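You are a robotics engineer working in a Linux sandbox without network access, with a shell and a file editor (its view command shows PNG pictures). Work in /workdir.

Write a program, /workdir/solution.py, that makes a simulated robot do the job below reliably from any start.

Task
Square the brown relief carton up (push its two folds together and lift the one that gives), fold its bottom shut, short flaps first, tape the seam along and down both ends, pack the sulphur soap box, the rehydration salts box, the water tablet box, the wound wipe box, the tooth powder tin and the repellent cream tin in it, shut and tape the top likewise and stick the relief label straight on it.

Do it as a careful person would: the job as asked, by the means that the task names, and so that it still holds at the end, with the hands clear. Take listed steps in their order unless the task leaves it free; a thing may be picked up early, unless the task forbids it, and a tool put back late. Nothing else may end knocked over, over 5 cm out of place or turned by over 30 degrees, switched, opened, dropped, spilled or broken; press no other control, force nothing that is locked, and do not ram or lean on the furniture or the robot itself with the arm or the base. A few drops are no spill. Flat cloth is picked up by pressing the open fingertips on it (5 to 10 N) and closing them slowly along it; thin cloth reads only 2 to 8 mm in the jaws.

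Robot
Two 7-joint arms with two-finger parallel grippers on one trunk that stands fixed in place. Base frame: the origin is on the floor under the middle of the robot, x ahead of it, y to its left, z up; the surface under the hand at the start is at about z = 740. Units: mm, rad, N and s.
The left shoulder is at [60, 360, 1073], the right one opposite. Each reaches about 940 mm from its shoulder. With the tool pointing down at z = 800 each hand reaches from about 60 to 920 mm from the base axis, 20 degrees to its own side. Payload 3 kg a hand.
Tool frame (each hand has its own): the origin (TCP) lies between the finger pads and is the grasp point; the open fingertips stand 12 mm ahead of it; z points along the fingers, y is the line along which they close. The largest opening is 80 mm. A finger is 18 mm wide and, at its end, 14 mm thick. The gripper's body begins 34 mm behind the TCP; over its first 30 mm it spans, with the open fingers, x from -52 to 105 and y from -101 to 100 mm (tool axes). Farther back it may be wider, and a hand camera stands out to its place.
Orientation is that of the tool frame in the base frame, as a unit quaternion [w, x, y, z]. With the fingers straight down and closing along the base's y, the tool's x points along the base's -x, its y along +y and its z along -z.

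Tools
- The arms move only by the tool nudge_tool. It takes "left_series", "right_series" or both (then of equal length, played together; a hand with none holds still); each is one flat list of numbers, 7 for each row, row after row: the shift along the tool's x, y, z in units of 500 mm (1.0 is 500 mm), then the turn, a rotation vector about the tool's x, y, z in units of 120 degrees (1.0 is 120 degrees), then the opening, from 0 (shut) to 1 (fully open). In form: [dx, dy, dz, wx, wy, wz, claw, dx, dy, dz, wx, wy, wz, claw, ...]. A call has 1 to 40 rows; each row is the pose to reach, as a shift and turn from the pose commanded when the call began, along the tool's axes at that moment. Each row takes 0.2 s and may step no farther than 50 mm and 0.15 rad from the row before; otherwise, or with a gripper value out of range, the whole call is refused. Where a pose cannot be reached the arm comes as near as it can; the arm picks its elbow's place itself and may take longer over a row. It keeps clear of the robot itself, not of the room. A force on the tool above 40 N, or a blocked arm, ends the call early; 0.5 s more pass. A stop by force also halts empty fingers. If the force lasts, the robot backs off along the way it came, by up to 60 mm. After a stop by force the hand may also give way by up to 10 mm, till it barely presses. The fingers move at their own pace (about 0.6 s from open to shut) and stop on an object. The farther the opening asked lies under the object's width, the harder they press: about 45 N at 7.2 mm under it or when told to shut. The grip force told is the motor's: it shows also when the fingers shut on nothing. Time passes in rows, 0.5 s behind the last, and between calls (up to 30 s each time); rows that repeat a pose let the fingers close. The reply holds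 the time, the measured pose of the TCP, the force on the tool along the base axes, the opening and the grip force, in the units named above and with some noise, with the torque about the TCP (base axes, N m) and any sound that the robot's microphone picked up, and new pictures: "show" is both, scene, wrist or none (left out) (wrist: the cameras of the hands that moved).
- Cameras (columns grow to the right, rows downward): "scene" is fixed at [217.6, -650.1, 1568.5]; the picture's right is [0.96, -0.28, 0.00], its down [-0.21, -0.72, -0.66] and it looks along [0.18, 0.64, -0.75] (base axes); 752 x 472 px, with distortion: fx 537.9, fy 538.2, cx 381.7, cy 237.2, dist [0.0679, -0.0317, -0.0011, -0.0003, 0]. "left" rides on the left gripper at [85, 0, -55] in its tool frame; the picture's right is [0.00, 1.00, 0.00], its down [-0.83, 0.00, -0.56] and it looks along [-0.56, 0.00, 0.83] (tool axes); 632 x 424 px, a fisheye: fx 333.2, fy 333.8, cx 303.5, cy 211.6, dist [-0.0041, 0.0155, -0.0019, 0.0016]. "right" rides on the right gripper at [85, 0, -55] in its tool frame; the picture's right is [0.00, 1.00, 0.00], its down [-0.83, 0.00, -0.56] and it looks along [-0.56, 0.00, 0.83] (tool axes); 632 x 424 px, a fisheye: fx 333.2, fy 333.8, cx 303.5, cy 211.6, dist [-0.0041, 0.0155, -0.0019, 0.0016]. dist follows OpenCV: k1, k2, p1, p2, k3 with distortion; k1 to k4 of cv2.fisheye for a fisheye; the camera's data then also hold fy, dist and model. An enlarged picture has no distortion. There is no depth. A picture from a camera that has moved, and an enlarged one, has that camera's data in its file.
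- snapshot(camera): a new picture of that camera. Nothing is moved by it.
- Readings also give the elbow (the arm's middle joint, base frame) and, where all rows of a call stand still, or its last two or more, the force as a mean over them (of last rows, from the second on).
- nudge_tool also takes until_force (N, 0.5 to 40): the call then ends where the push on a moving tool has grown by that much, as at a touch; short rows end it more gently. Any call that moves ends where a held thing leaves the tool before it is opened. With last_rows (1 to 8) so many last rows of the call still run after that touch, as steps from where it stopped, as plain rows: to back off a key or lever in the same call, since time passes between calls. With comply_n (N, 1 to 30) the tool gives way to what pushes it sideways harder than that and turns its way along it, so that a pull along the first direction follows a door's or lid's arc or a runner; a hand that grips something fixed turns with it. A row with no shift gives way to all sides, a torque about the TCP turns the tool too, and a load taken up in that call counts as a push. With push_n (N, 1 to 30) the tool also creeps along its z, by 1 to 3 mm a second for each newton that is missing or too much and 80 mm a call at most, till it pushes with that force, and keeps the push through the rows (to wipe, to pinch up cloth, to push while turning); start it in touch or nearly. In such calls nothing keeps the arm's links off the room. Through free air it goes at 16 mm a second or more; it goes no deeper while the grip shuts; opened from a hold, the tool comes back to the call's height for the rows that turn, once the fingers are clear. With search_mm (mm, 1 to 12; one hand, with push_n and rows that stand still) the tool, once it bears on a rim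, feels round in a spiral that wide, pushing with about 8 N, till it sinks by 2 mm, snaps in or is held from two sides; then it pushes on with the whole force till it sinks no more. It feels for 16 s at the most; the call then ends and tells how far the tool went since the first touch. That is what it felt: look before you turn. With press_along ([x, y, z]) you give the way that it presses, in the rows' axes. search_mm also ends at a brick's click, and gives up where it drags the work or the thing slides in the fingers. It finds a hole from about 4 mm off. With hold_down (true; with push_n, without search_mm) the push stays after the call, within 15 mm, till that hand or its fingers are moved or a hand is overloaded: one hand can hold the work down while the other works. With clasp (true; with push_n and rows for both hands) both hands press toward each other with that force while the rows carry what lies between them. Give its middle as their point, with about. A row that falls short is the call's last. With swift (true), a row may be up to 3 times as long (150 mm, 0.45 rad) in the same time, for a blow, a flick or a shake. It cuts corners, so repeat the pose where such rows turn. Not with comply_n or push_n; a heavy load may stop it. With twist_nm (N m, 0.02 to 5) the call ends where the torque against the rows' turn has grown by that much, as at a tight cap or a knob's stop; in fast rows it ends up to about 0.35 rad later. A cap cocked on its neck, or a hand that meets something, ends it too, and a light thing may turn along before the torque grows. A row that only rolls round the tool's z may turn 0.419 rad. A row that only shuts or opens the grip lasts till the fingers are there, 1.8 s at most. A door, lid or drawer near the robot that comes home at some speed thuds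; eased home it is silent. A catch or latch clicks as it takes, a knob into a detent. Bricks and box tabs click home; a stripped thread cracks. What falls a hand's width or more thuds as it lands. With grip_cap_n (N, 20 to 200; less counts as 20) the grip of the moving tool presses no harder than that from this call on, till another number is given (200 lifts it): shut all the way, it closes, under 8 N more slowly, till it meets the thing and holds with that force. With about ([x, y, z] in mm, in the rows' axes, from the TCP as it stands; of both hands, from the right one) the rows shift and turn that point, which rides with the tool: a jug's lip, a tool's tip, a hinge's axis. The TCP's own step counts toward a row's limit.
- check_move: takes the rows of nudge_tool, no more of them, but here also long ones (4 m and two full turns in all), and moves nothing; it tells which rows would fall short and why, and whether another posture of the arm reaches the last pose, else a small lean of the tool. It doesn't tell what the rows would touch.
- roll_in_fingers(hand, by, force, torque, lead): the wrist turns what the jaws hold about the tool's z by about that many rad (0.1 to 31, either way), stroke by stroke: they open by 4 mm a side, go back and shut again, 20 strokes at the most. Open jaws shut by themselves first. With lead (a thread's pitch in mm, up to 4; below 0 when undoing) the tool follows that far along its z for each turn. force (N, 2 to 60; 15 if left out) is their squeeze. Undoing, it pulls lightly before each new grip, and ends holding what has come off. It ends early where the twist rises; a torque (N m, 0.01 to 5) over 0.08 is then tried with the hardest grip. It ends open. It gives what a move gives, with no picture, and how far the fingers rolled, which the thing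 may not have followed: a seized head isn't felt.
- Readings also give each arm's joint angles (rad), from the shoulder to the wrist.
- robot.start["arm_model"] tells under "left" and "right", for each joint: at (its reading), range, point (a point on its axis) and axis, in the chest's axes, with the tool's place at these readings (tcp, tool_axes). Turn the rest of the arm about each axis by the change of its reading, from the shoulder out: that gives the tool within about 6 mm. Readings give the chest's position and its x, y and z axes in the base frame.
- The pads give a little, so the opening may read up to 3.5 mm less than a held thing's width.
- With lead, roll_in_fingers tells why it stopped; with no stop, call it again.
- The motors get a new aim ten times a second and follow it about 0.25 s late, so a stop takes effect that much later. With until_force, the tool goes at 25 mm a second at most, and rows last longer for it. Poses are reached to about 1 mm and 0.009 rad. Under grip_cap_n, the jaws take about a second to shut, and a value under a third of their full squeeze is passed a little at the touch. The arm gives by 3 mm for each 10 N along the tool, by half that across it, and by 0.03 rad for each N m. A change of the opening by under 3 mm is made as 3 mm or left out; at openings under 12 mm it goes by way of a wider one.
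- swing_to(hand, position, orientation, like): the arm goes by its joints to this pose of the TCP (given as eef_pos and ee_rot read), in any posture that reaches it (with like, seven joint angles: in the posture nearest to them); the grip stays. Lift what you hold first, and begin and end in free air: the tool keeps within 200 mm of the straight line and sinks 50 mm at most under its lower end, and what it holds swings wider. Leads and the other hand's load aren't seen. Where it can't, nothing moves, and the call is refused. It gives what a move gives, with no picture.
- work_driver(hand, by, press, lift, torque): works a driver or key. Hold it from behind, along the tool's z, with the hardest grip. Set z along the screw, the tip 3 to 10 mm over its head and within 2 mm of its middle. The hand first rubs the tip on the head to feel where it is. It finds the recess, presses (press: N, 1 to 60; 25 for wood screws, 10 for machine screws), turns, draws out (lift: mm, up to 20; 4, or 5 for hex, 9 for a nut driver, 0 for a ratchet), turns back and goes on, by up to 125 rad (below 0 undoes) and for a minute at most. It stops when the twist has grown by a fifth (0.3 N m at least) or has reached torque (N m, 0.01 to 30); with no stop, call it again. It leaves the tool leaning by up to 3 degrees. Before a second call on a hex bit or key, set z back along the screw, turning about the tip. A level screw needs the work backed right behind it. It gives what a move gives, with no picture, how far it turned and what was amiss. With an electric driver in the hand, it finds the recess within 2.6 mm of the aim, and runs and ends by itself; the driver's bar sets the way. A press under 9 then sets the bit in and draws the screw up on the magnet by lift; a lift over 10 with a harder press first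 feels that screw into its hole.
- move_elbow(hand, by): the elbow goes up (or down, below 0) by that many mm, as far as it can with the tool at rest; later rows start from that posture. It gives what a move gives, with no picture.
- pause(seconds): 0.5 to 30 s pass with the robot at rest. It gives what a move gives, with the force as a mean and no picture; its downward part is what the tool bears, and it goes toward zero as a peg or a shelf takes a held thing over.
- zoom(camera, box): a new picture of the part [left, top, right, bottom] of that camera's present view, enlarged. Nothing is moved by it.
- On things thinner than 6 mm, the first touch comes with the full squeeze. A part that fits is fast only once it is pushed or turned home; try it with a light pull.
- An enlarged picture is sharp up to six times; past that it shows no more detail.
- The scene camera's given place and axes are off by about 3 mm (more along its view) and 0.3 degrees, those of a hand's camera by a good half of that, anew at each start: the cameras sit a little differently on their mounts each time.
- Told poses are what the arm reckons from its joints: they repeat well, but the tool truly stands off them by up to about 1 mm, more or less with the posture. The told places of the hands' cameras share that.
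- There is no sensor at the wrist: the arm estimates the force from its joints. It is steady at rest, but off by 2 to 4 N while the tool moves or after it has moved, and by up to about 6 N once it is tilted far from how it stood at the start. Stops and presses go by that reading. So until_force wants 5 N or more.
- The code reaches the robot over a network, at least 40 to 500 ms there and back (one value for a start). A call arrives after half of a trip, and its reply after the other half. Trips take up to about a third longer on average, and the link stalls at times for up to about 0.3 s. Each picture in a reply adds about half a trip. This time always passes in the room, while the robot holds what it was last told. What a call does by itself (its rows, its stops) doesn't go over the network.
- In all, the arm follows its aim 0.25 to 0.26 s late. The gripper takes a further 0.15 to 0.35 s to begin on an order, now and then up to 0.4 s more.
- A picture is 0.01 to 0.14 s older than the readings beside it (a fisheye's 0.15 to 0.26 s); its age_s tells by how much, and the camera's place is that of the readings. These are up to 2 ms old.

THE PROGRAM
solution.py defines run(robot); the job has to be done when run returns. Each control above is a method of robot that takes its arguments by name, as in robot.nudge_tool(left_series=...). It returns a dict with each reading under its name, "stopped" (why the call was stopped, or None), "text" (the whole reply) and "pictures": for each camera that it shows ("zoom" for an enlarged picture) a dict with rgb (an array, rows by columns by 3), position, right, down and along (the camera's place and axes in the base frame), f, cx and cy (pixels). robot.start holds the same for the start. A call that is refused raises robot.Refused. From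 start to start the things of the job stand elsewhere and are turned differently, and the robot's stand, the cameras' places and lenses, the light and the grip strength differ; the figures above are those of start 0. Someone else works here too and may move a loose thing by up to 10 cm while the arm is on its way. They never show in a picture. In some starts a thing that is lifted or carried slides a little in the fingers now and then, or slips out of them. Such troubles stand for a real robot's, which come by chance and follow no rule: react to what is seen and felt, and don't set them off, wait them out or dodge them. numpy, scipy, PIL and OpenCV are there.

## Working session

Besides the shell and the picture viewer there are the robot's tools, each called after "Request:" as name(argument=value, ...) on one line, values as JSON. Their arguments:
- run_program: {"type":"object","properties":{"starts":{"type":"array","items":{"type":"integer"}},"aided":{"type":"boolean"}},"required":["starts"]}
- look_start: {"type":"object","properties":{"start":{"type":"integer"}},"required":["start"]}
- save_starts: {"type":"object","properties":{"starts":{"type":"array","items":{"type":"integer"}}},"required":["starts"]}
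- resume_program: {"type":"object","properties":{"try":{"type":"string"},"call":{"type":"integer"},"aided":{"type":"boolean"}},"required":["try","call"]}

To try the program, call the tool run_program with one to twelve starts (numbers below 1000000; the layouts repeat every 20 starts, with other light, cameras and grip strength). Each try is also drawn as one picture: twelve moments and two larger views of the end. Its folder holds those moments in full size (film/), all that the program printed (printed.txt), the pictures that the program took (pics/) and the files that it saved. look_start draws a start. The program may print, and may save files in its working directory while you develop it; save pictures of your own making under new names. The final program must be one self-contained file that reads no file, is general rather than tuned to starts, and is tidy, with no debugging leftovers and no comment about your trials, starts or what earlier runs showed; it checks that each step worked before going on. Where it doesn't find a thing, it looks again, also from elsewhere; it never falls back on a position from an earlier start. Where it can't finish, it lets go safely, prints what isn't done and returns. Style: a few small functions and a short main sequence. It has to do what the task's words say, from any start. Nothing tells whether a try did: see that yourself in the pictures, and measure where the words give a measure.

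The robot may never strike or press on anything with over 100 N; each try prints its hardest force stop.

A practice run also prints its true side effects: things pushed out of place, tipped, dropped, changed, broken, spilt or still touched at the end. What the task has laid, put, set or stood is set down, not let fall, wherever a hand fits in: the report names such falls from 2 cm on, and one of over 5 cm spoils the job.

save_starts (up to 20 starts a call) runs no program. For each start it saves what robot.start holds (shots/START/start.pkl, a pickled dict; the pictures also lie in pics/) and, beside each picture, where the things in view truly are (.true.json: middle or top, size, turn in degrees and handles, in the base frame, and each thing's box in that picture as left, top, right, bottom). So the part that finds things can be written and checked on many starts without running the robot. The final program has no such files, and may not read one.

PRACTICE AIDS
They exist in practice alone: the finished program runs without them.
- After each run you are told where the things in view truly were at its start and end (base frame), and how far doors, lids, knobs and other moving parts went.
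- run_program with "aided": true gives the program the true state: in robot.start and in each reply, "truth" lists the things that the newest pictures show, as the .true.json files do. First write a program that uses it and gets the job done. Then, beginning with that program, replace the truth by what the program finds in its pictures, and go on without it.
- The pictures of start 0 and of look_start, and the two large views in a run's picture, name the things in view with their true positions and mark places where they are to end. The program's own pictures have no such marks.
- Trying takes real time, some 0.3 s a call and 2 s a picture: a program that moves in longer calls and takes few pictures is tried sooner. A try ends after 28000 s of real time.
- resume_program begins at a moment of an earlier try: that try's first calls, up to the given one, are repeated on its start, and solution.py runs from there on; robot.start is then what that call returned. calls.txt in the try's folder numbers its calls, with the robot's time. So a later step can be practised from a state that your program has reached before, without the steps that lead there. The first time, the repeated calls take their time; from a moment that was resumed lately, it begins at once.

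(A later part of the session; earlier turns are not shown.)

View /workdir/v/sc0.png

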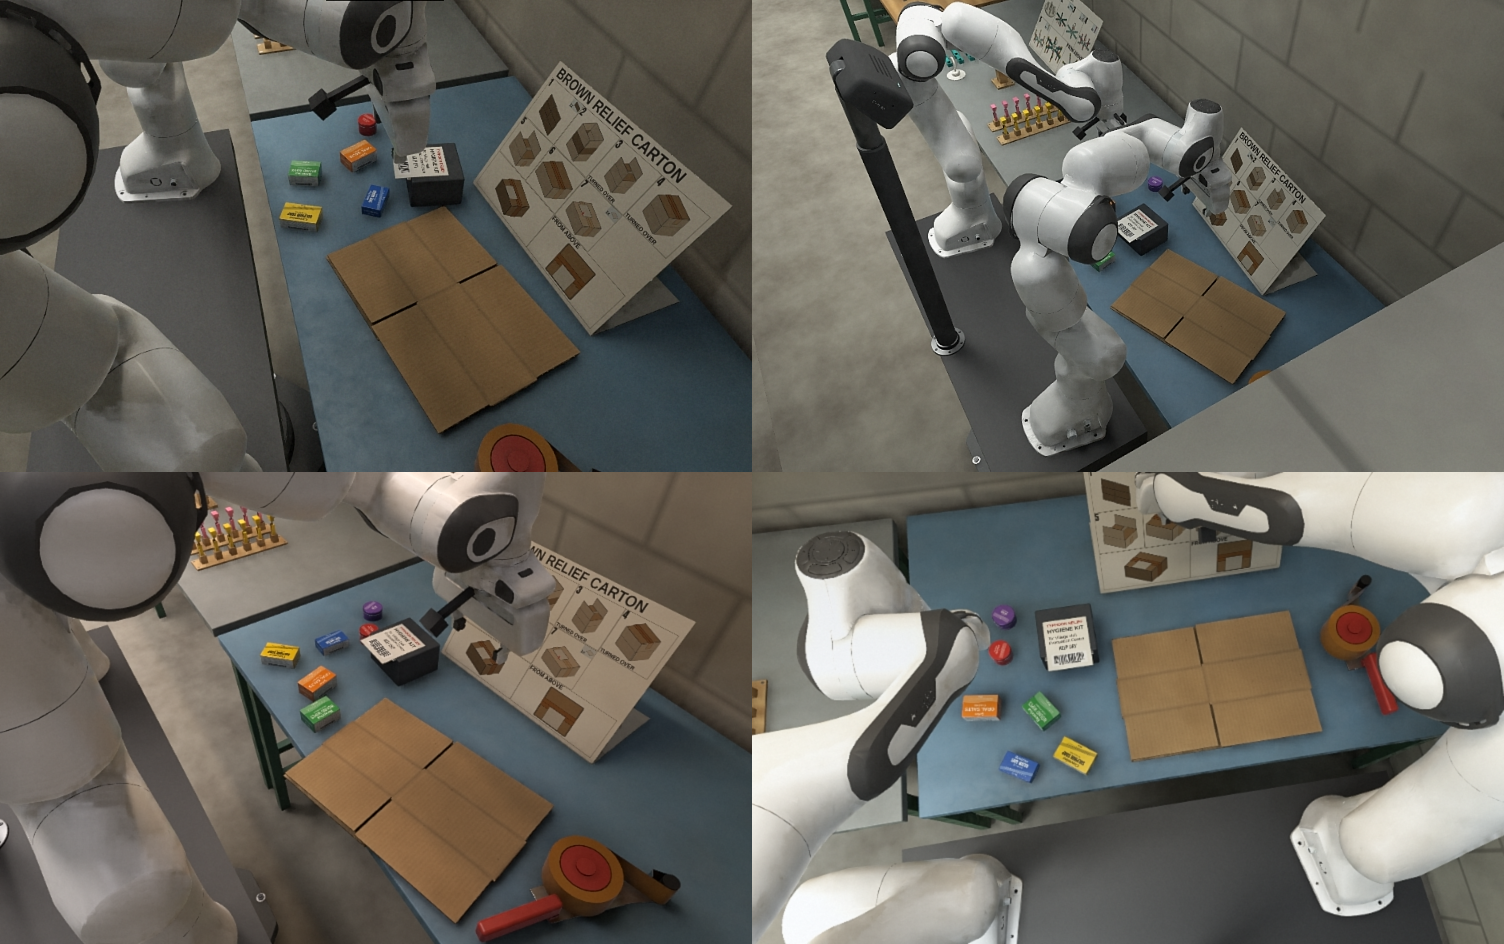

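View /workdir/v/sc4.png

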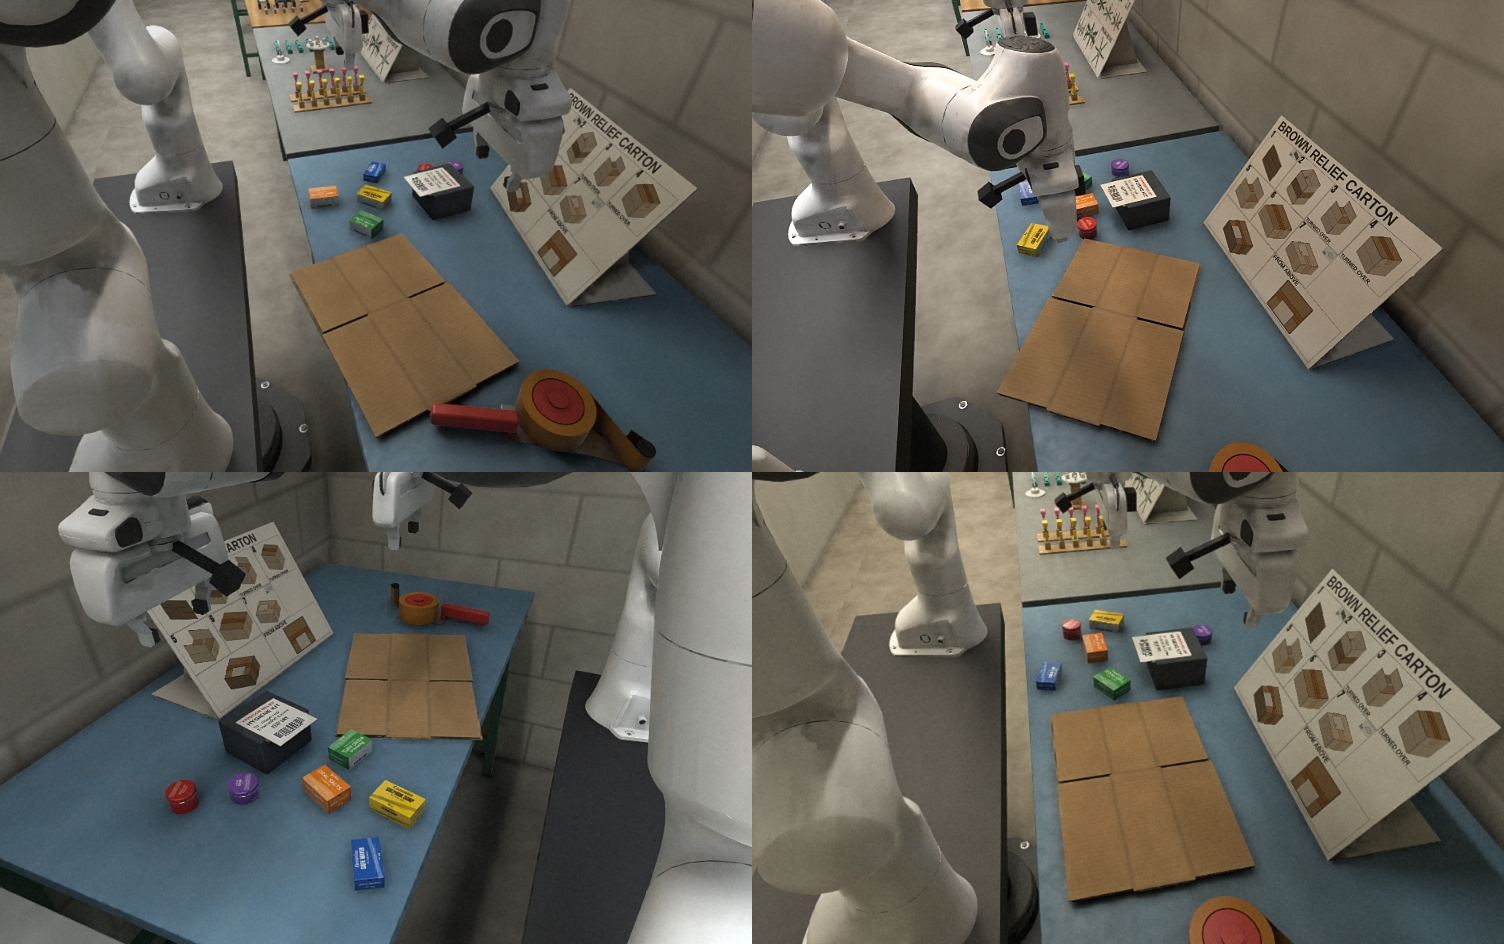

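View /workdir/v/sc8.png

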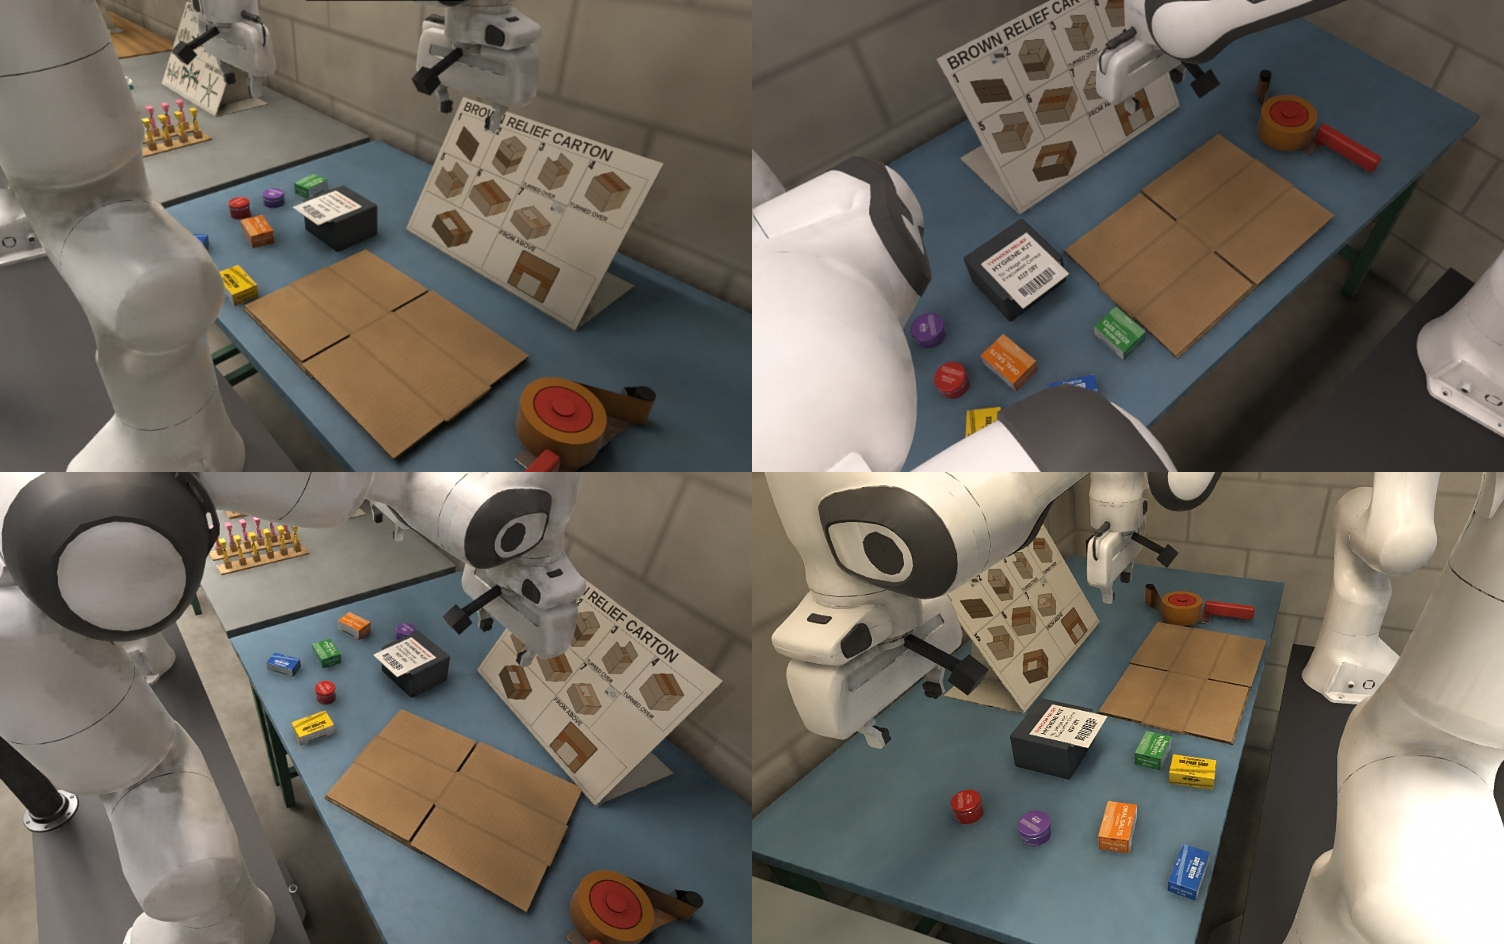

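```bash
cd /workdir; python3 -c "
import json,glob,pickle,numpy as np
for i in range(20):
    seen={}
    for c in ['scene','left','right']:
        for t in json.load(open(f'/workdir/shots/{i}/pics/000_{c}.true.json'))['things']:
            seen[t['name']]=t
    s=pickle.load(open(f'shots/{i}/start.pkl','rb'))
    print(i,[(n[-7:],t['centre'][:2],t['yaw']) for n,t in seen.items() if n in('brown relief carton','red tape gun','carton leaflet','label feeder','relief label')], s['pictures']['scene']['position'], s['chest position'])
    if i in (3,4): print([t for n,t in seen.items() if 'gun' in n])
names=set()
for f in glob.glob('shots/*/pics/*.true.json'):
    for t in json.load(open(f))['things']: names.add(t['name'])
print(names)
"
```

```text
0 [(' carton', [465.0, -46.0], -77.0), ('f label', [541.0, 164.0], -101.0), (' feeder', [568.0, 159.0], -101.0)] [ 217.6 -650.1 1568.5] [-0.1, 0.0, 1073.0]
1 [(' carton', [435.0, -172.0], -69.0), ('f label', [453.0, 59.0], -82.0), (' feeder', [481.0, 63.0], -82.0)] [ -219.5 -1077.1  2172.2] [-0.1, 0.1, 1073.0]
2 [(' carton', [474.0, -235.0], -77.0), ('f label', [655.0, -25.0], -92.0), (' feeder', [683.0, -25.0], -92.0)] [ 140.  -747.4 1530.8] [-0.1, 0.0, 1072.9]
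3 [(' carton', [403.0, -85.0], -90.0), ('f label', [516.0, 116.0], -90.0), ('leaflet', [757.0, -180.0], -90.0), (' feeder', [544.0, 116.0], -90.0)] [  62.2   53.3 1781.9] [-0.0, 0.0, 1072.9]
[]
4 [(' carton', [419.0, -103.0], -78.0), ('f label', [639.0, 122.0], -83.0), ('ape gun', [579.0, -460.0], -22.0)] [ 256.7 -737.5 1428.8] [-0.1, -0.1, 1073.0]
[{'name': 'red tape gun', 'centre': [579.0, -460.0, 769.0], 'size': [307.0, 125.0, 58.0], 'yaw': -22.0, 'tilt': 0, 'foot_top_z': [740.0, 798.0], 'handles': [[486.0, -441.0, 769.0]], 'box': [59, -50, 187, 196]}]
5 [(' carton', [608.0, -55.0], -125.0), ('f label', [682.0, 171.0], -87.0)] [ 427.6 -644.2 1492.9] [0.1, 0.0, 1073.1]
6 [(' carton', [471.0, -220.0], -70.0), ('f label', [639.0, 7.0], -103.0), (' feeder', [666.0, 1.0], -103.0)] [ 188.8  582.2 1352. ] [-0.1, 0.2, 1073.0]
7 [(' carton', [403.0, -85.0], -90.0), ('f label', [516.0, 116.0], -90.0), (' feeder', [544.0, 116.0], -90.0), ('leaflet', [757.0, -180.0], -90.0)] [ 289.4 -721.2 1440.8] [-0.0, 0.1, 1073.0]
8 [(' carton', [403.0, -235.0], -90.0), ('f label', [516.0, -34.0], -90.0), ('leaflet', [757.0, -330.0], -90.0), (' feeder', [544.0, -34.0], -90.0)] [ -37.1 -862.1 1378.3] [0.1, 0.0, 1073.0]
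9 [(' carton', [503.0, -135.0], -90.0), ('f label', [616.0, 66.0], -90.0), ('leaflet', [857.0, -230.0], -90.0), (' feeder', [644.0, 66.0], -90.0)] [ 100.8  306.4 1656.1] [-0.0, 0.1, 1073.1]
10 [(' carton', [463.0, -234.0], -61.0), ('f label', [586.0, 12.0], -82.0), (' feeder', [613.0, 16.0], -82.0)] [ 117.8 -752.1 1563.9] [0.0, -0.1, 1073.0]
11 [(' carton', [376.0, -173.0], -92.0), ('f label', [516.0, 66.0], -90.0), (' feeder', [544.0, 66.0], -90.0), ('leaflet', [757.0, -230.0], -90.0)] [ 182.6  705.1 1391.5] [0.1, -0.0, 1073.0]
12 [(' carton', [436.0, -162.0], -105.0), ('f label', [508.0, 59.0], -88.0), ('leaflet', [772.0, -321.0], -101.0), (' feeder', [536.0, 60.0], -88.0)] [  84.6 -736.1 1506.4] [-0.1, -0.0, 1073.0]
13 [(' carton', [499.0, -118.0], -80.0), ('f label', [628.0, 98.0], -81.0), (' feeder', [656.0, 103.0], -81.0)] [  33.5 -670.2 1519.1] [0.1, -0.1, 1072.9]
14 [(' carton', [543.0, -70.0], -82.0), ('f label', [634.0, 172.0], -75.0)] [ 282.8 -633.2 1584.3] [0.0, -0.0, 1073.0]
15 [(' carton', [530.0, -264.0], -79.0), ('f label', [626.0, -37.0], -90.0)] [  77.7 -708.2 1570.8] [0.0, -0.1, 1072.9]
16 [(' carton', [644.0, -76.0], -95.0), ('f label', [666.0, 116.0], -90.0)] [ 377.5 -706.9 1547.5] [-0.0, -0.2, 1073.0]
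17 [(' carton', [387.0, -175.0], -90.0), ('f label', [516.0, 16.0], -90.0), ('leaflet', [757.0, -280.0], -90.0), (' feeder', [544.0, 16.0], -90.0)] [ 127.5 -695.9 1570.9] [-0.1, -0.1, 1072.8]
18 [(' carton', [528.0, -201.0], -65.0), ('f label', [716.0, 16.0], -90.0)] [ 134.9 -737.3 1448.4] [-0.1, 0.1, 1073.0]
19 [(' carton', [601.0, -200.0], -100.0), ('f label', [744.0, 12.0], -100.0)] [  76.   825.9 1537.2] [0.1, -0.1, 1073.2]
{'brown relief carton right top flap', 'brown relief carton back wall', 'brown relief carton left bottom flap', 'water tablet box', 'rehydration salts box', 'brown relief carton left wall', 'brown relief carton right bottom flap', 'red tape gun', 'brown relief carton inside', 'brown relief carton', 'sulphur soap box', 'relief label', 'carton leaflet', 'brown relief carton front bottom flap', 'brown relief carton right wall', 'tooth powder tin', 'brown relief carton left top flap', 'label feeder', 'repellent cream tin', 'wound wipe box', 'brown relief carton back bottom flap', 'brown relief carton back top flap', 'brown relief carton front top flap'}
```

```bash
mkdir -p /workdir/src; cd /workdir; cat > src/base0.py <<'EOF'
import numpy as np, cv2, json
from scipy.spatial.transform import Rotation as Rot
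from PIL import Image
A=np.array
def unit(v): v=A(v,float); return v/np.linalg.norm(v)
def quat2R(q): return Rot.from_quat([q[1],q[2],q[3],q[0]]).as_matrix()
def R2quat(R): q=Rot.from_matrix(R).as_quat(); return [float(q[3]),float(q[0]),float(q[1]),float(q[2])]
def rot(ax,deg): return Rot.from_rotvec(unit(ax)*np.radians(deg)).as_matrix()
def frame(z,y):
    z=unit(z); y=A(y,float); y=unit(y-z*(y@z)); return np.column_stack([np.cross(y,z),y,z])
X,Y,Z=np.eye(3)
DOWN=frame(-Z,Y)
def down(yaw): return rot(Z,yaw)@DOWN
class Bot:
    def __init__(s,robot):
        s.r=robot; s.last=robot.start; s.cmd={}; s.grip={}
        for h in('left','right'):
            s.cmd[h]=s.pose(h); s.grip[h]=min(80,s.last[h+'_grip_width'])
            if s.last[h+'_grip_force']>5: s.grip[h]=0
    def pose(s,h): return A(s.last[h+'_eef_pos'],float),quat2R(s.last[h+'_ee_rot'])
    def force(s,h): return A(s.last[h+'_force'])
    def move(s,left=None,right=None,step=40,turn=.12,show='none',**kw):
        """each a list of (p,R,g) way points; None keeps"""
        W={h:w for h,w in(('left',left),('right',right)) if w is not None}
        W={h:([w] if isinstance(w,tuple) else w) for h,w in W.items()}
        n=max(len(w) for w in W.values())
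        cur={h:(*s.cmd[h],s.grip[h]) for h in W}; rows={h:[] for h in W}
        for i in range(n):
            nxt={}
            for h in W:
                w=W[h][min(i,len(W[h])-1)]; w=tuple(w)+(None,)*(3-len(w))
                nxt[h]=tuple(c if v is None else (A(v,float) if k<2 else v) for k,(c,v) in enumerate(zip(cur[h],w)))
            m=1
            for h in W:
                m=max(m,int(np.ceil(np.linalg.norm(nxt[h][0]-cur[h][0])/step-1e-6)),int(np.ceil(Rot.from_matrix(cur[h][1].T@nxt[h][1]).magnitude()/turn-1e-6)))
            for h in W:
                rv=Rot.from_matrix(cur[h][1].T@nxt[h][1]).as_rotvec()
                for j in range(1,m+1):
                    t=j/m
                    rows[h].append((cur[h][0]+(nxt[h][0]-cur[h][0])*t,cur[h][1]@Rot.from_rotvec(rv*t).as_matrix(),nxt[h][2]))
            cur=nxt
        N=len(next(iter(rows.values()))); k=0
        while k<N:
            args={}; e=min(N,k+40)
            for h in W:
                p0,R0=s.cmd[h]; ser=[]
                for j in range(k,e):
                    if Rot.from_matrix(R0.T@rows[h][j][1]).magnitude()>2.0: e=j;break
            for h in W:
                p0,R0=s.cmd[h]; ser=[]
                for p,R,g in rows[h][k:e]:
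                    ser+=list(R0.T@(p-p0)/500)+list(Rot.from_matrix(R0.T@R).as_rotvec()/np.radians(120))+[g/80]
                args[h+'_series']=[float(x) for x in ser]
            s.last=s.r.nudge_tool(show=show if e==N else 'none',**args,**kw)
            st=s.last['stopped']
            for h in W:
                p,R,g=rows[h][e-1]; s.grip[h]=g
                mp,mR=s.pose(h)
                err=np.linalg.norm(mp-p); er=Rot.from_matrix(mR.T@R).magnitude()
                s.cmd[h]=(mp,mR) if st or err>12 or er>.1 or 'push_n' in kw or 'comply_n' in kw else (p,R)
                print(f"[{s.last['time']:.1f}] {h} at {mp.round(1)} err {(mp-p).round(1)} {er:.3f} F {s.force(h)} T {s.last[h+'_torque']} w {s.last[h+'_grip_width']} gf {s.last[h+'_grip_force']}",st or '')
            extra=[l for l in s.last['text'].split('\n') if not l.startswith(('left_','right_','time','chest'))]
            if extra: print('   TEXT',extra)
            if st: return st
            k=e
    def snap(s,c):
        r=s.r.snapshot(camera=c); return r
EOF
cat > src/e1.py <<'EOF'
def run(robot):
    b=Bot(robot)
    print(robot.start.keys())
    # look at the leaflet
    b.move(right=([520,-180,1020],rot(Y,-35)@DOWN),left=([480,130,960],rot(Y,20)@DOWN),show='both')
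    print(b.last['text'])
    for box in([100,0,330,170],[300,0,530,170],[100,140,330,310],[300,140,530,310]):
        r=robot.zoom(camera='right',box=box)
    print(r['text'],r.keys())
    b.move(right=([520,-520,930],rot(Y,25)@DOWN),show='wrist')
    b.move(right=([500,-420,840],rot(X,-30)@rot(Z,-90)@DOWN),show='wrist')
    print(json.dumps(b.last['truth']))
EOF
cat src/base0.py src/e1.py > solution.py
```

```text
(no output)
```

Request:
run_program(starts=[3], aided=true)

```text
start 3: the program ran to its end; ended at 9 s after 7 calls; force stops 0; side effects: none; picture: runs/002_start3/film.png
truly, at the start (base frame, mm): brown relief carton middle [403.0, -85.0, 742.0], turned -90.0 degrees; sulphur soap box middle [290.0, 134.0, 754.0], turned 53.0 degrees; brown relief carton inside top [363.0, -85.0, 838.0], turned -90.0 degrees; rehydration salts box middle [424.0, 316.0, 756.0], turned 82.0 degrees; water tablet box middle [286.0, 251.0, 752.0], turned -121.0 degrees; wound wipe box middle [397.0, 193.0, 755.0], turned 33.0 degrees; tooth powder tin middle [543.0, 265.0, 757.0], turned -21.0 degrees; repellent cream tin middle [629.0, 251.0, 754.0], turned -128.0 degrees; relief label middle [516.0, 116.0, 815.0], turned -90.0 degrees; carton leaflet middle [757.0, -180.0, 873.0], turned -90.0 degrees; brown relief carton left top flap middle [493.0, -70.0, 749.0], turned to 0.0 degrees (shut 90.0, open 0.0); brown relief carton front top flap middle [497.0, -85.0, 742.0], turned to 0.0 degrees (shut 90.0, open 0.0); brown relief carton back top flap middle [497.0, -275.0, 752.0], turned to 0.0 degrees (shut 90.0, open 0.0); label feeder middle [544.0, 116.0, 777.0], turned -90.0 degrees; brown relief carton left wall middle [403.0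, -70.0, 749.0], turned to 2.0 degrees (shut 90.0, open 0.0); brown relief carton back wall middle [403.0, -275.0, 752.0], turned to 178.0 degrees (shut 90.0, open 0.0)
truly, at the end (base frame, mm): brown relief carton middle [403.0, -85.0, 742.0], turned -90.0 degrees; sulphur soap box middle [290.0, 134.0, 754.0], turned 53.0 degrees; brown relief carton inside top [363.0, -85.0, 838.0], turned -90.0 degrees; rehydration salts box middle [424.0, 316.0, 756.0], turned 82.0 degrees; water tablet box middle [286.0, 251.0, 752.0], turned -121.0 degrees; wound wipe box middle [397.0, 193.0, 755.0], turned 33.0 degrees; tooth powder tin middle [543.0, 265.0, 757.0], turned -21.0 degrees; repellent cream tin middle [629.0, 251.0, 754.0], turned -128.0 degrees; relief label middle [516.0, 116.0, 815.0], turned -90.0 degrees; red tape gun middle [427.0, -501.0, 769.0], turned 2.0 degrees; brown relief carton back top flap middle [497.0, -275.0, 752.0], turned to 0.0 degrees (shut 90.0, open 0.0); brown relief carton back wall middle [403.0, -275.0, 752.0], turned to 178.0 degrees (shut 90.0, open 0.0); label feeder middle [544.0, 116.0, 777.0], turned -90.0 degrees; brown relief carton back bottom flap middle [309.0, -275.0, 752.0], turned to 0.0 degrees (shut 90.0, open 0.0); brown relief carton left top flap middle [493.0, -70.0, 749.0], turned to 0.0 degrees (shut 90.0, open 0.0); brown relief carton left wall middle [403.0, -70.0, 749.0], turned to 2.0 degrees (shut 90.0, open 0.0)
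truly, parts that move: brown relief carton left top flap turns from 90 (shut) to 0 (open) degrees: 0 at the start, 0 to 0 on the way, 0 at the end; brown relief carton front top flap turns from 90 (shut) to 0 (open) degrees: 0 at the start, 0 to 0 on the way, 0 at the end; brown relief carton back top flap turns from 90 (shut) to 0 (open) degrees: 0 at the start, 0 to 0 on the way, 0 at the end; brown relief carton left wall turns from 90 (shut) to 0 (open) degrees: 2 at the start, 2 to 2 on the way, 2 at the end; brown relief carton back wall turns from 90 (shut) to 0 (open) degrees: 178 at the start, 178 to 178 on the way, 178 at the end; brown relief carton right top flap turns from 90 (shut) to 0 (open) degrees: -0 at the start, -0 to -0 on the way, -0 at the end; brown relief carton back bottom flap turns from 90 (shut) to 0 (open) degrees: 0 at the start, 0 to 0 on the way, 0 at the end
[290.0, 134.0, 754.0], "size": [78.0, 48.0, 28.0], "yaw": 53.0, "tilt": 0, "foot_top_z": [740.0, 768.0]}, {"name": "brown relief carton inside", "top": [363.0, -85.0, 838.0], "size": [208.0, 178.0], "yaw": -90.0}, {"name": "rehydration salts box", "centre": [424.0, 316.0, 756.0], "size": [72.0, 48.0, 32.0], "yaw": 82.0, "tilt": 0, "foot_top_z": [740.0, 772.0]}, {"name": "water tablet box", "centre": [286.0, 251.0, 752.0], "size": [70.0, 42.0, 24.0], "yaw": -121.0, "tilt": 0, "foot_top_z": [740.0, 764.0]}, {"name": "wound wipe box", "centre": [397.0, 193.0, 755.0], "size": [66.0, 50.0, 30.0], "yaw": 33.0, "tilt": 0, "foot_top_z": [740.0, 770.0]}, {"name": "tooth powder tin", "centre": [543.0, 265.0, 757.0], "size": [46.0, 46.0, 34.0], "yaw": -21.0, "tilt": 0, "foot_top_z": [740.0, 774.0]}, {"name": "repellent cream tin", "centre": [629.0, 251.0, 754.0], "size": [50.0, 50.0, 28.0], "yaw":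 -128.0, "tilt": 0, "foot_top_z": [740.0, 768.0]}, {"name": "relief label", "centre": [516.0, 116.0, 815.0], "size": [91.0, 110.0, 0.0], "yaw": -90.0, "tilt": 0, "foot_top_z": [814.0, 816.0]}, {"name": "red tape gun", "centre": [427.0, -501.0, 769.0], "size": [307.0, 125.0, 58.0], "yaw": 2.0, "tilt": 0, "foot_top_z": [740.0, 798.0], "handles": [[334.0, -522.0, 769.0]]}, {"name": "brown relief carton back top flap", "centre": [497.0, -275.0, 752.0], "handles": [[537.0, -275.0, 752.0]], "moves": "turns", "axis": [0.0, 1.0, 0.0], "pivot": [449.0, -275.0, 752.0], "now": 0.0, "shut_open": [90.0, 0.0]}, {"name": "brown relief carton back wall", "centre": [403.0, -275.0, 752.0], "moves": "turns", "axis": [-1.0, 0.0, 0.0], "pivot": [403.0, -385.0, 750.0], "now": 178.0, "shut_open": [90.0, 0.0]}, {"name": "label feeder", "centre": [544.0, 116.0, 777.0], "size": [120.0, 118.0, 75.0], "yaw": -90.0, "tilt": 0, "foot_top_z": [740.0, 815.0]}, {"name": "brown relief carton back bottom flap", "centre": [309.0, -275.0, 752.0], "handles": [[269.0, -311.0, 752.0]], "moves": "turns", "axis": [0.0, -1.0, 0.0], "pivot": [357.0, -275.0, 752.0], "now": 0.0, "shut_open": [90.0, 0.0]}, {"name": "brown relief carton left top flap", "centre": [493.0, -70.0, 749.0], "handles": [[533.0, -70.0, 749.0]], "moves": "turns", "axis": [0.0, 1.0, -0.03], "pivot": [445.0, -70.0, 749.0], "now": 0.0, "shut_open": [90.0, 0.0]}, {"name": "brown relief carton left wall", "centre": [403.0, -70.0, 749.0], "moves": "turns", "axis": [-1.0, 0.0, 0.0], "pivot": [403.0, -165.0, 751.0], "now": 2.0, "shut_open": [90.0, 0.0]}]
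```

```bash
cd /workdir; ls runs/002_start3 runs/002_start3/*/; cat runs/002_start3/calls.txt; cut -c1-300 runs/002_start3/printed.txt; cat > mont.py <<'EOF'
import sys,numpy as np
from PIL import Image,ImageDraw
def mont(files,out,cols=2,w=None):
    ims=[Image.open(f).convert('RGB') for f in files]
    if w: ims=[i.resize((w,int(i.height*w/i.width)),Image.LANCZOS) for i in ims]
    W=max(i.width for i in ims);H=max(i.height for i in ims)
    rows=(len(ims)+cols-1)//cols
    M=Image.new('RGB',(W*cols,H*rows))
    for k,(i,f) in enumerate(zip(ims,files)):
        d=ImageDraw.Draw(i); d.text((3,3),f.split('/')[-1],fill=(255,255,0))
        M.paste(i,(k%cols*W,k//cols*H))
    M.save(out)
if __name__=='__main__':
    a=sys.argv[1:]; cols=int(a[0]); w=int(a[1]); mont(a[2:],'/workdir/v/m.png',cols,w or None)
EOF
python3 mont.py 2 0 runs/002_start3/pics/*zoom*.png
```

```text
runs/002_start3:
calls.txt
film
film.png
pics
printed.txt
solution.py

runs/002_start3/film/:
00_0s.png
01_0s.png
02_3s.png
03_3s.png
04_3s.png
05_3s.png
06_9s.png
07_9s.png
08_9s.png
09_9s.png
10_9s.png
11_9s.png

runs/002_start3/pics/:
000_left.json
000_left.png
000_right.json
000_right.png
000_scene.json
000_scene.png
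001_left.json
001_left.png
001_right.json
001_right.png
001_scene.json
001_scene.png
002_zoom.json
002_zoom.png
003_zoom.json
003_zoom.png
004_zoom.json
004_zoom.png
005_zoom.json
005_zoom.png
006_right.json
006_right.png
007_right.json
007_right.png
1 2.5 s nudge_tool
2 2.8 s zoom
3 2.9 s zoom
4 3.0 s zoom
5 3.1 s zoom
6 5.5 s nudge_tool
7 9.2 s nudge_tool
dict_keys(['stopped', 'text', 'time', 'left_eef_pos', 'left_ee_rot', 'left_force', 'left_torque', 'left_grip_width', 'left_grip_force', 'left_joint angles', 'left_elbow', 'right_eef_pos', 'right_ee_rot', 'right_force', 'right_torque', 'right_grip_width', 'right_grip_force', 'right_joint angles', 'ri
[2.5] left at [480.3 131.1 960.6] err [0.3 1.1 0.6] 0.003 F [-0.1 -0.5 -1.3] T [0.09, 0.11, 0.0] w 79.9 gf 0.0 
[2.5] right at [ 520.  -180.  1019.5] err [ 0.   0.  -0.5] 0.003 F [-2.5 -0.8 -0.6] T [-0.1, -0.27, 0.28] w 79.9 gf 0.2 
   TEXT ["left joints allow a turn about the tool's z of: [4.014, -1.571]", "right joints allow a turn about the tool's z of: [2.443, -4.887]"]
time: 2.5
left_eef_pos: [480.3, 131.1, 960.6]
left_ee_rot: [-0.174, -0.001, 0.985, -0.001]
left_force: [-0.1, -0.5, -1.3]
left_torque: [0.09, 0.11, 0.0]
left_grip_width: 79.9
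left_grip_force: 0.0
left_joint angles: [0.213, 0.113, 0.237, 2.19, 0.138, 1.157, 0.379]
left_elbow: [169.0, 317.2, 1378.2]
right_eef_pos: [520.0, -180.0, 1019.5]
right_ee_rot: [0.299, 0.0, 0.954, 0.0]
right_force: [-2.5, -0.8, -0.6]
right_torque: [-0.1, -0.27, 0.28]
right_grip_width: 79.9
right_grip_force: 0.2
right_joint angles: [0.113, -0.236, 0.204, 2.653, -0.782, 0.195, 1.058]
right_elbow: [63.0, -342.9, 1399.1]
left joints allow a turn about the tool's z of: [4.014, -1.571]
right joints allow a turn about the tool's z of: [2.443, -4.887]
chest position: [0.1, 0.0, 1072.9]
chest axes: [[1.0, 0.0, 0.0], [0.0, 1.0, 0.0], [0.0, 0.0, 1.0]]
2.24 times; it has an f, cx and cy of its own dict_keys(['stopped', 'text', '2.24 times; it has an f, cx and cy of its own', 'truth', 'pictures'])
[5.5] right at [ 520.1 -519.9  929.8] err [ 0.1  0.1 -0.2] 0.005 F [ 0.6  1.1 -0.5] T [-0.17, 0.08, 0.12] w 79.9 gf 0.0 
   TEXT ["right joints allow a turn about the tool's z of: [3.142, -3.316]"]
[9.2] right at [ 500.  -419.6  839.5] err [ 0.   0.4 -0.5] 0.008 F [-2.7 -1.1 -0.1] T [0.17, -0.34, 0.41] w 79.9 gf 0.0 
   TEXT ["right joints allow a turn about the tool's z of: [1.047, -5.934]"]
[{"name": "brown relief carton", "centre": [403.0, -85.0, 742.0], "size": [220.0, 91.0, 4.0], "yaw": -90.0, "tilt": 0, "foot_top_z": [740.0, 743.0]}, {"name": "sulphur soap box", "centre": [290.0, 134.0, 754.0], "size": [78.0, 48.0, 28.0], "yaw": 53.0, "tilt": 0, "foot_top_z": [740.0, 768.0]}, {"nam
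```

View /workdir/v/m.png

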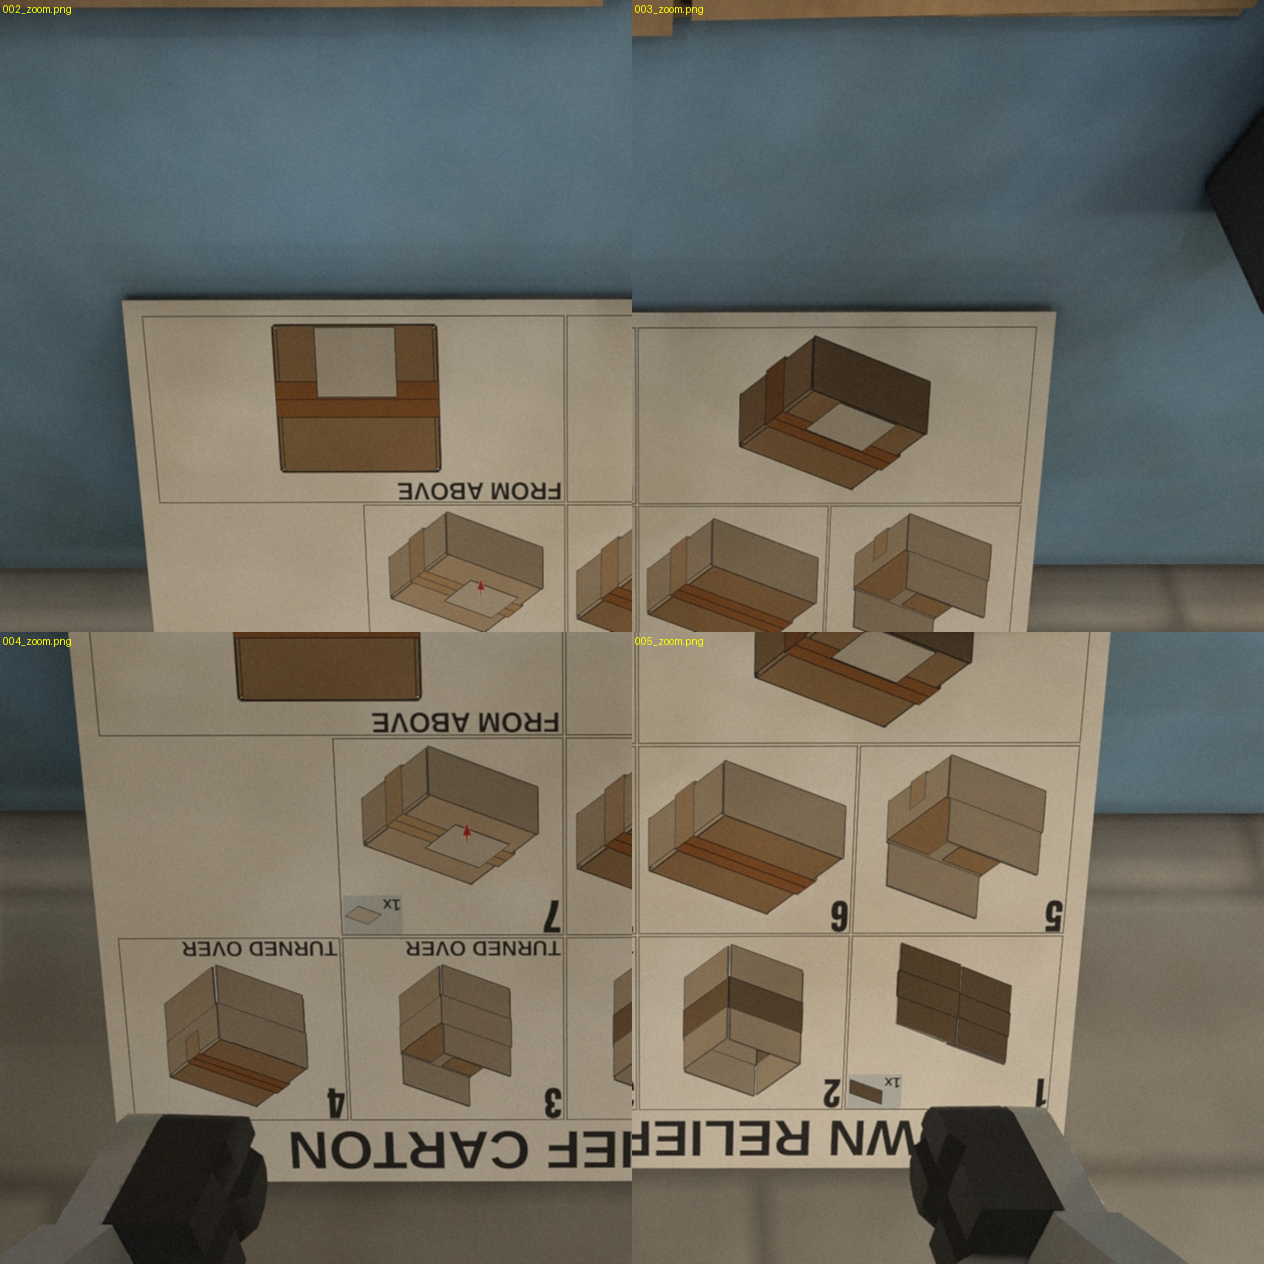

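```bash
cd /workdir; python3 mont.py 2 0 runs/002_start3/pics/{001_left,006_right,007_right}.png runs/002_start3/film/11*
```

```text
(no output)
```

View /workdir/v/m.png

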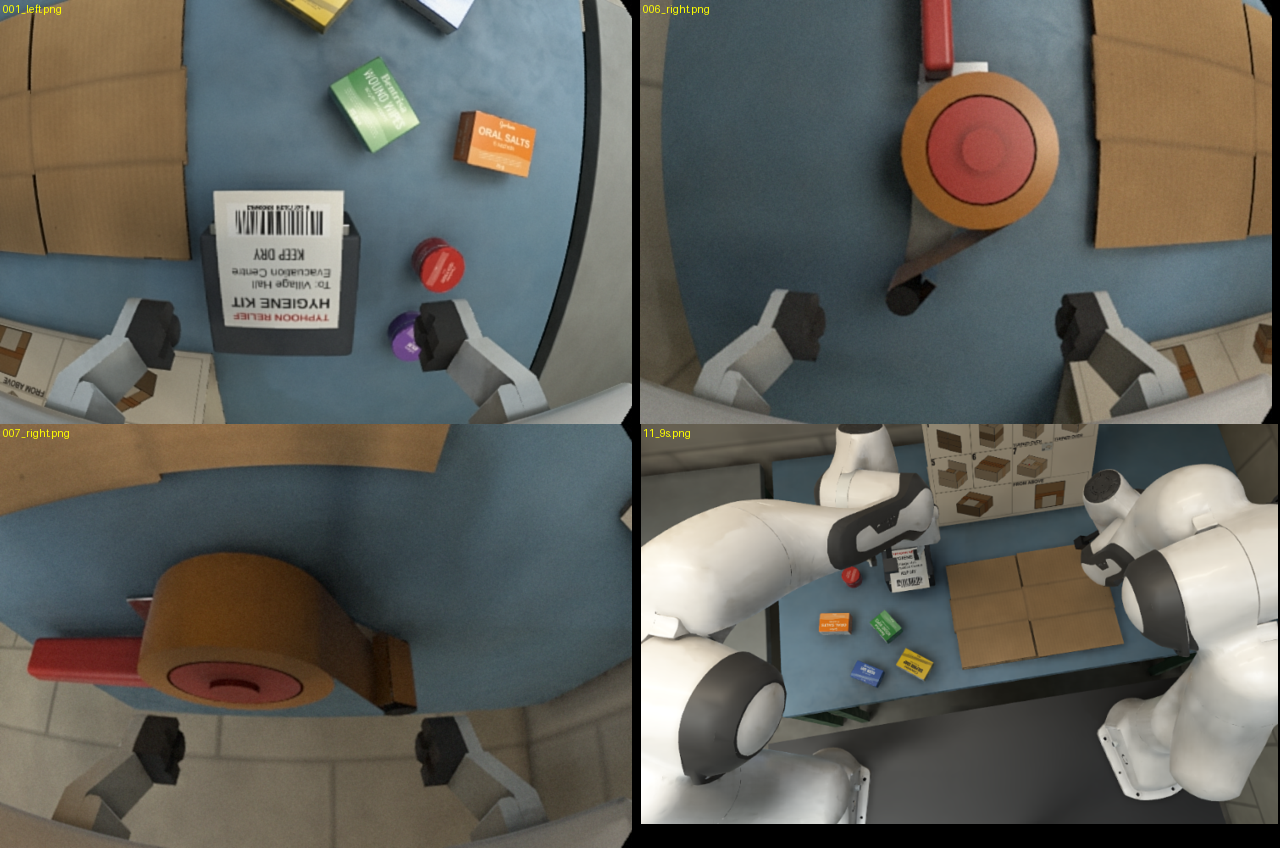

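View /workdir/runs/002_start3/film.png

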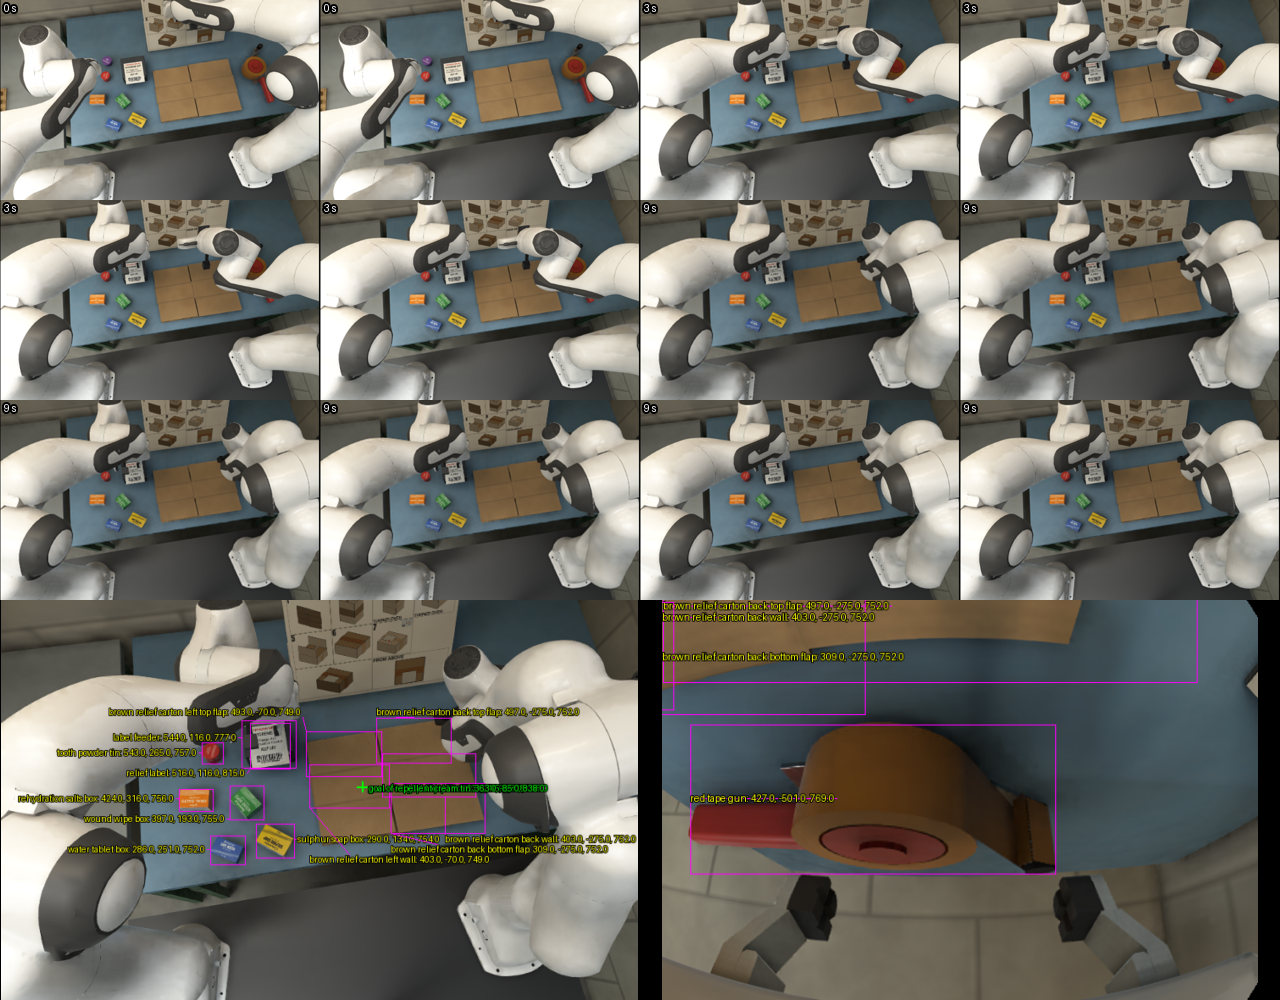

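```bash
cd /workdir; cat >> src/base0.py <<'EOF'
CAMP=A([85,0,-55.]); CAMA=A([-.5617,0,.8273])
def look(target,dirn,dist,right):
    """tool pose for camera looking along dirn at the target; picture right along right"""
    a=unit(dirn); r=A(right,float); r=unit(r-a*(r@a)); d=np.cross(a,r)
    Cb=np.column_stack([r,d,a]); Ct=np.column_stack([Y,np.cross(CAMA,Y),CAMA])
    R=Cb@Ct.T
    return A(target,float)-a*dist-R@CAMP,R
def project(pic,P):
    P=np.atleast_2d(A(P,float))-pic['position']
    c=np.stack([P@pic['right'],P@pic['down'],P@pic['along']],-1)
    f=pic['f'];fy=pic.get('fy',f);d=pic.get('dist')
    if pic.get('model')=='fisheye':
        r=np.hypot(c[...,0],c[...,1])+1e-9; t=np.arctan2(r,c[...,2]); t2=t*t
        k=t*(1+t2*(d[0]+t2*(d[1]+t2*(d[2]+t2*d[3]))))/r
        x,y=c[...,0]*k,c[...,1]*k
    else:
        x,y=c[...,0]/c[...,2],c[...,1]/c[...,2]
        if d is not None:
            r2=x*x+y*y;k=1+r2*(d[0]+r2*(d[1]+r2*d[4]))
            x,y=x*k+2*d[2]*x*y+d[3]*(r2+2*x*x),y*k+d[2]*(r2+2*y*y)+2*d[3]*x*y
    return np.stack([f*x+pic['cx'],fy*y+pic['cy']],-1)
def zoomat(b,cam,P,half=70):
    pic=b.r.snapshot(camera=cam)['pictures'][cam] if cam not in b.last['pictures'] else b.last['pictures'][cam]
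    u,v=project(pic,P)[0]; H,W=pic['rgb'].shape[:2]
    u=np.clip(u,half,W-half);v=np.clip(v,half,H-half)
    return b.r.zoom(camera=cam,box=[int(u-half),int(v-half),int(u+half),int(v+half)])['pictures']['zoom']
def T(b,name,r=None):
    for t in (r or b.last).get('truth',[]):
        if t['name']==name: return t
def parts(b):
    out=[]
    for t in b.last.get('truth',[]):
        n=t['name']
        if n=='brown relief carton': out.append(f"C {t['centre']} yaw {t['yaw']} tilt {t['tilt']}")
        elif 'now' in t: out.append(f"{n[20:]} {t['centre']} {t['now']}")
        elif 'inside' in n: out.append(f"in {t['top']} {t['yaw']}")
        elif 'gun' in n or 'label'==n[-5:] or 'tape' in n: out.append(f"{n} {t.get('centre')} {t.get('yaw')} {t.get('tilt')} {t.get('size')}")
    print('   TRUTH',' | '.join(out))
EOF
sed -i "s/not l.startswith(('left_','right_','time','chest'))/not l.startswith(('left_','right_','time','chest','left joints','right joints'))/" src/base0.py
cat > src/e1.py <<'EOF'
def run(robot):
    b=Bot(robot)
    nose=[560,-540,769]
    b.move(right=([500,-520,1000],DOWN),left=([420,130,1000],DOWN))
    b.move(right=look([540,-535,769],-Z,170,Y),show='wrist')
    zoomat(b,'right',nose,90)
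    b.move(right=look([440,-505,769],-Z,260,Y),show='wrist')
    zoomat(b,'right',[440,-505,769],200)
    b.move(right=([520,-540,950],down(90)))
    b.move(right=look(nose,[0,.6,-1],190,-X),show='wrist')
    zoomat(b,'right',nose,90)
    b.move(right=([520,-540,950],down(90)))
    b.move(right=([520,-540,950],down(0)))
    b.move(right=look(nose,[-.5,0,-1],190,Y),show='wrist')
    zoomat(b,'right',nose,90)
    b.move(right=([450,-150,1000],down(0)),left=look([470,116,815],[1,0,-.8],220,Y),show='wrist')
    zoomat(b,'left',[480,116,815],120)
    b.move(left=([420,130,1000],DOWN))
    b.move(left=look([450,-150,1040],[0,-1,-.6],330,X),show='wrist')
    zoomat(b,'left',[450,-150,1040],140)
    b.move(right=([450,-150,1000],down(90),0),show='both')
    zoomat(b,'left',[450,-150,1040],140)
EOF
cat src/base0.py src/e1.py > solution.py
```

```text
(no output)
```

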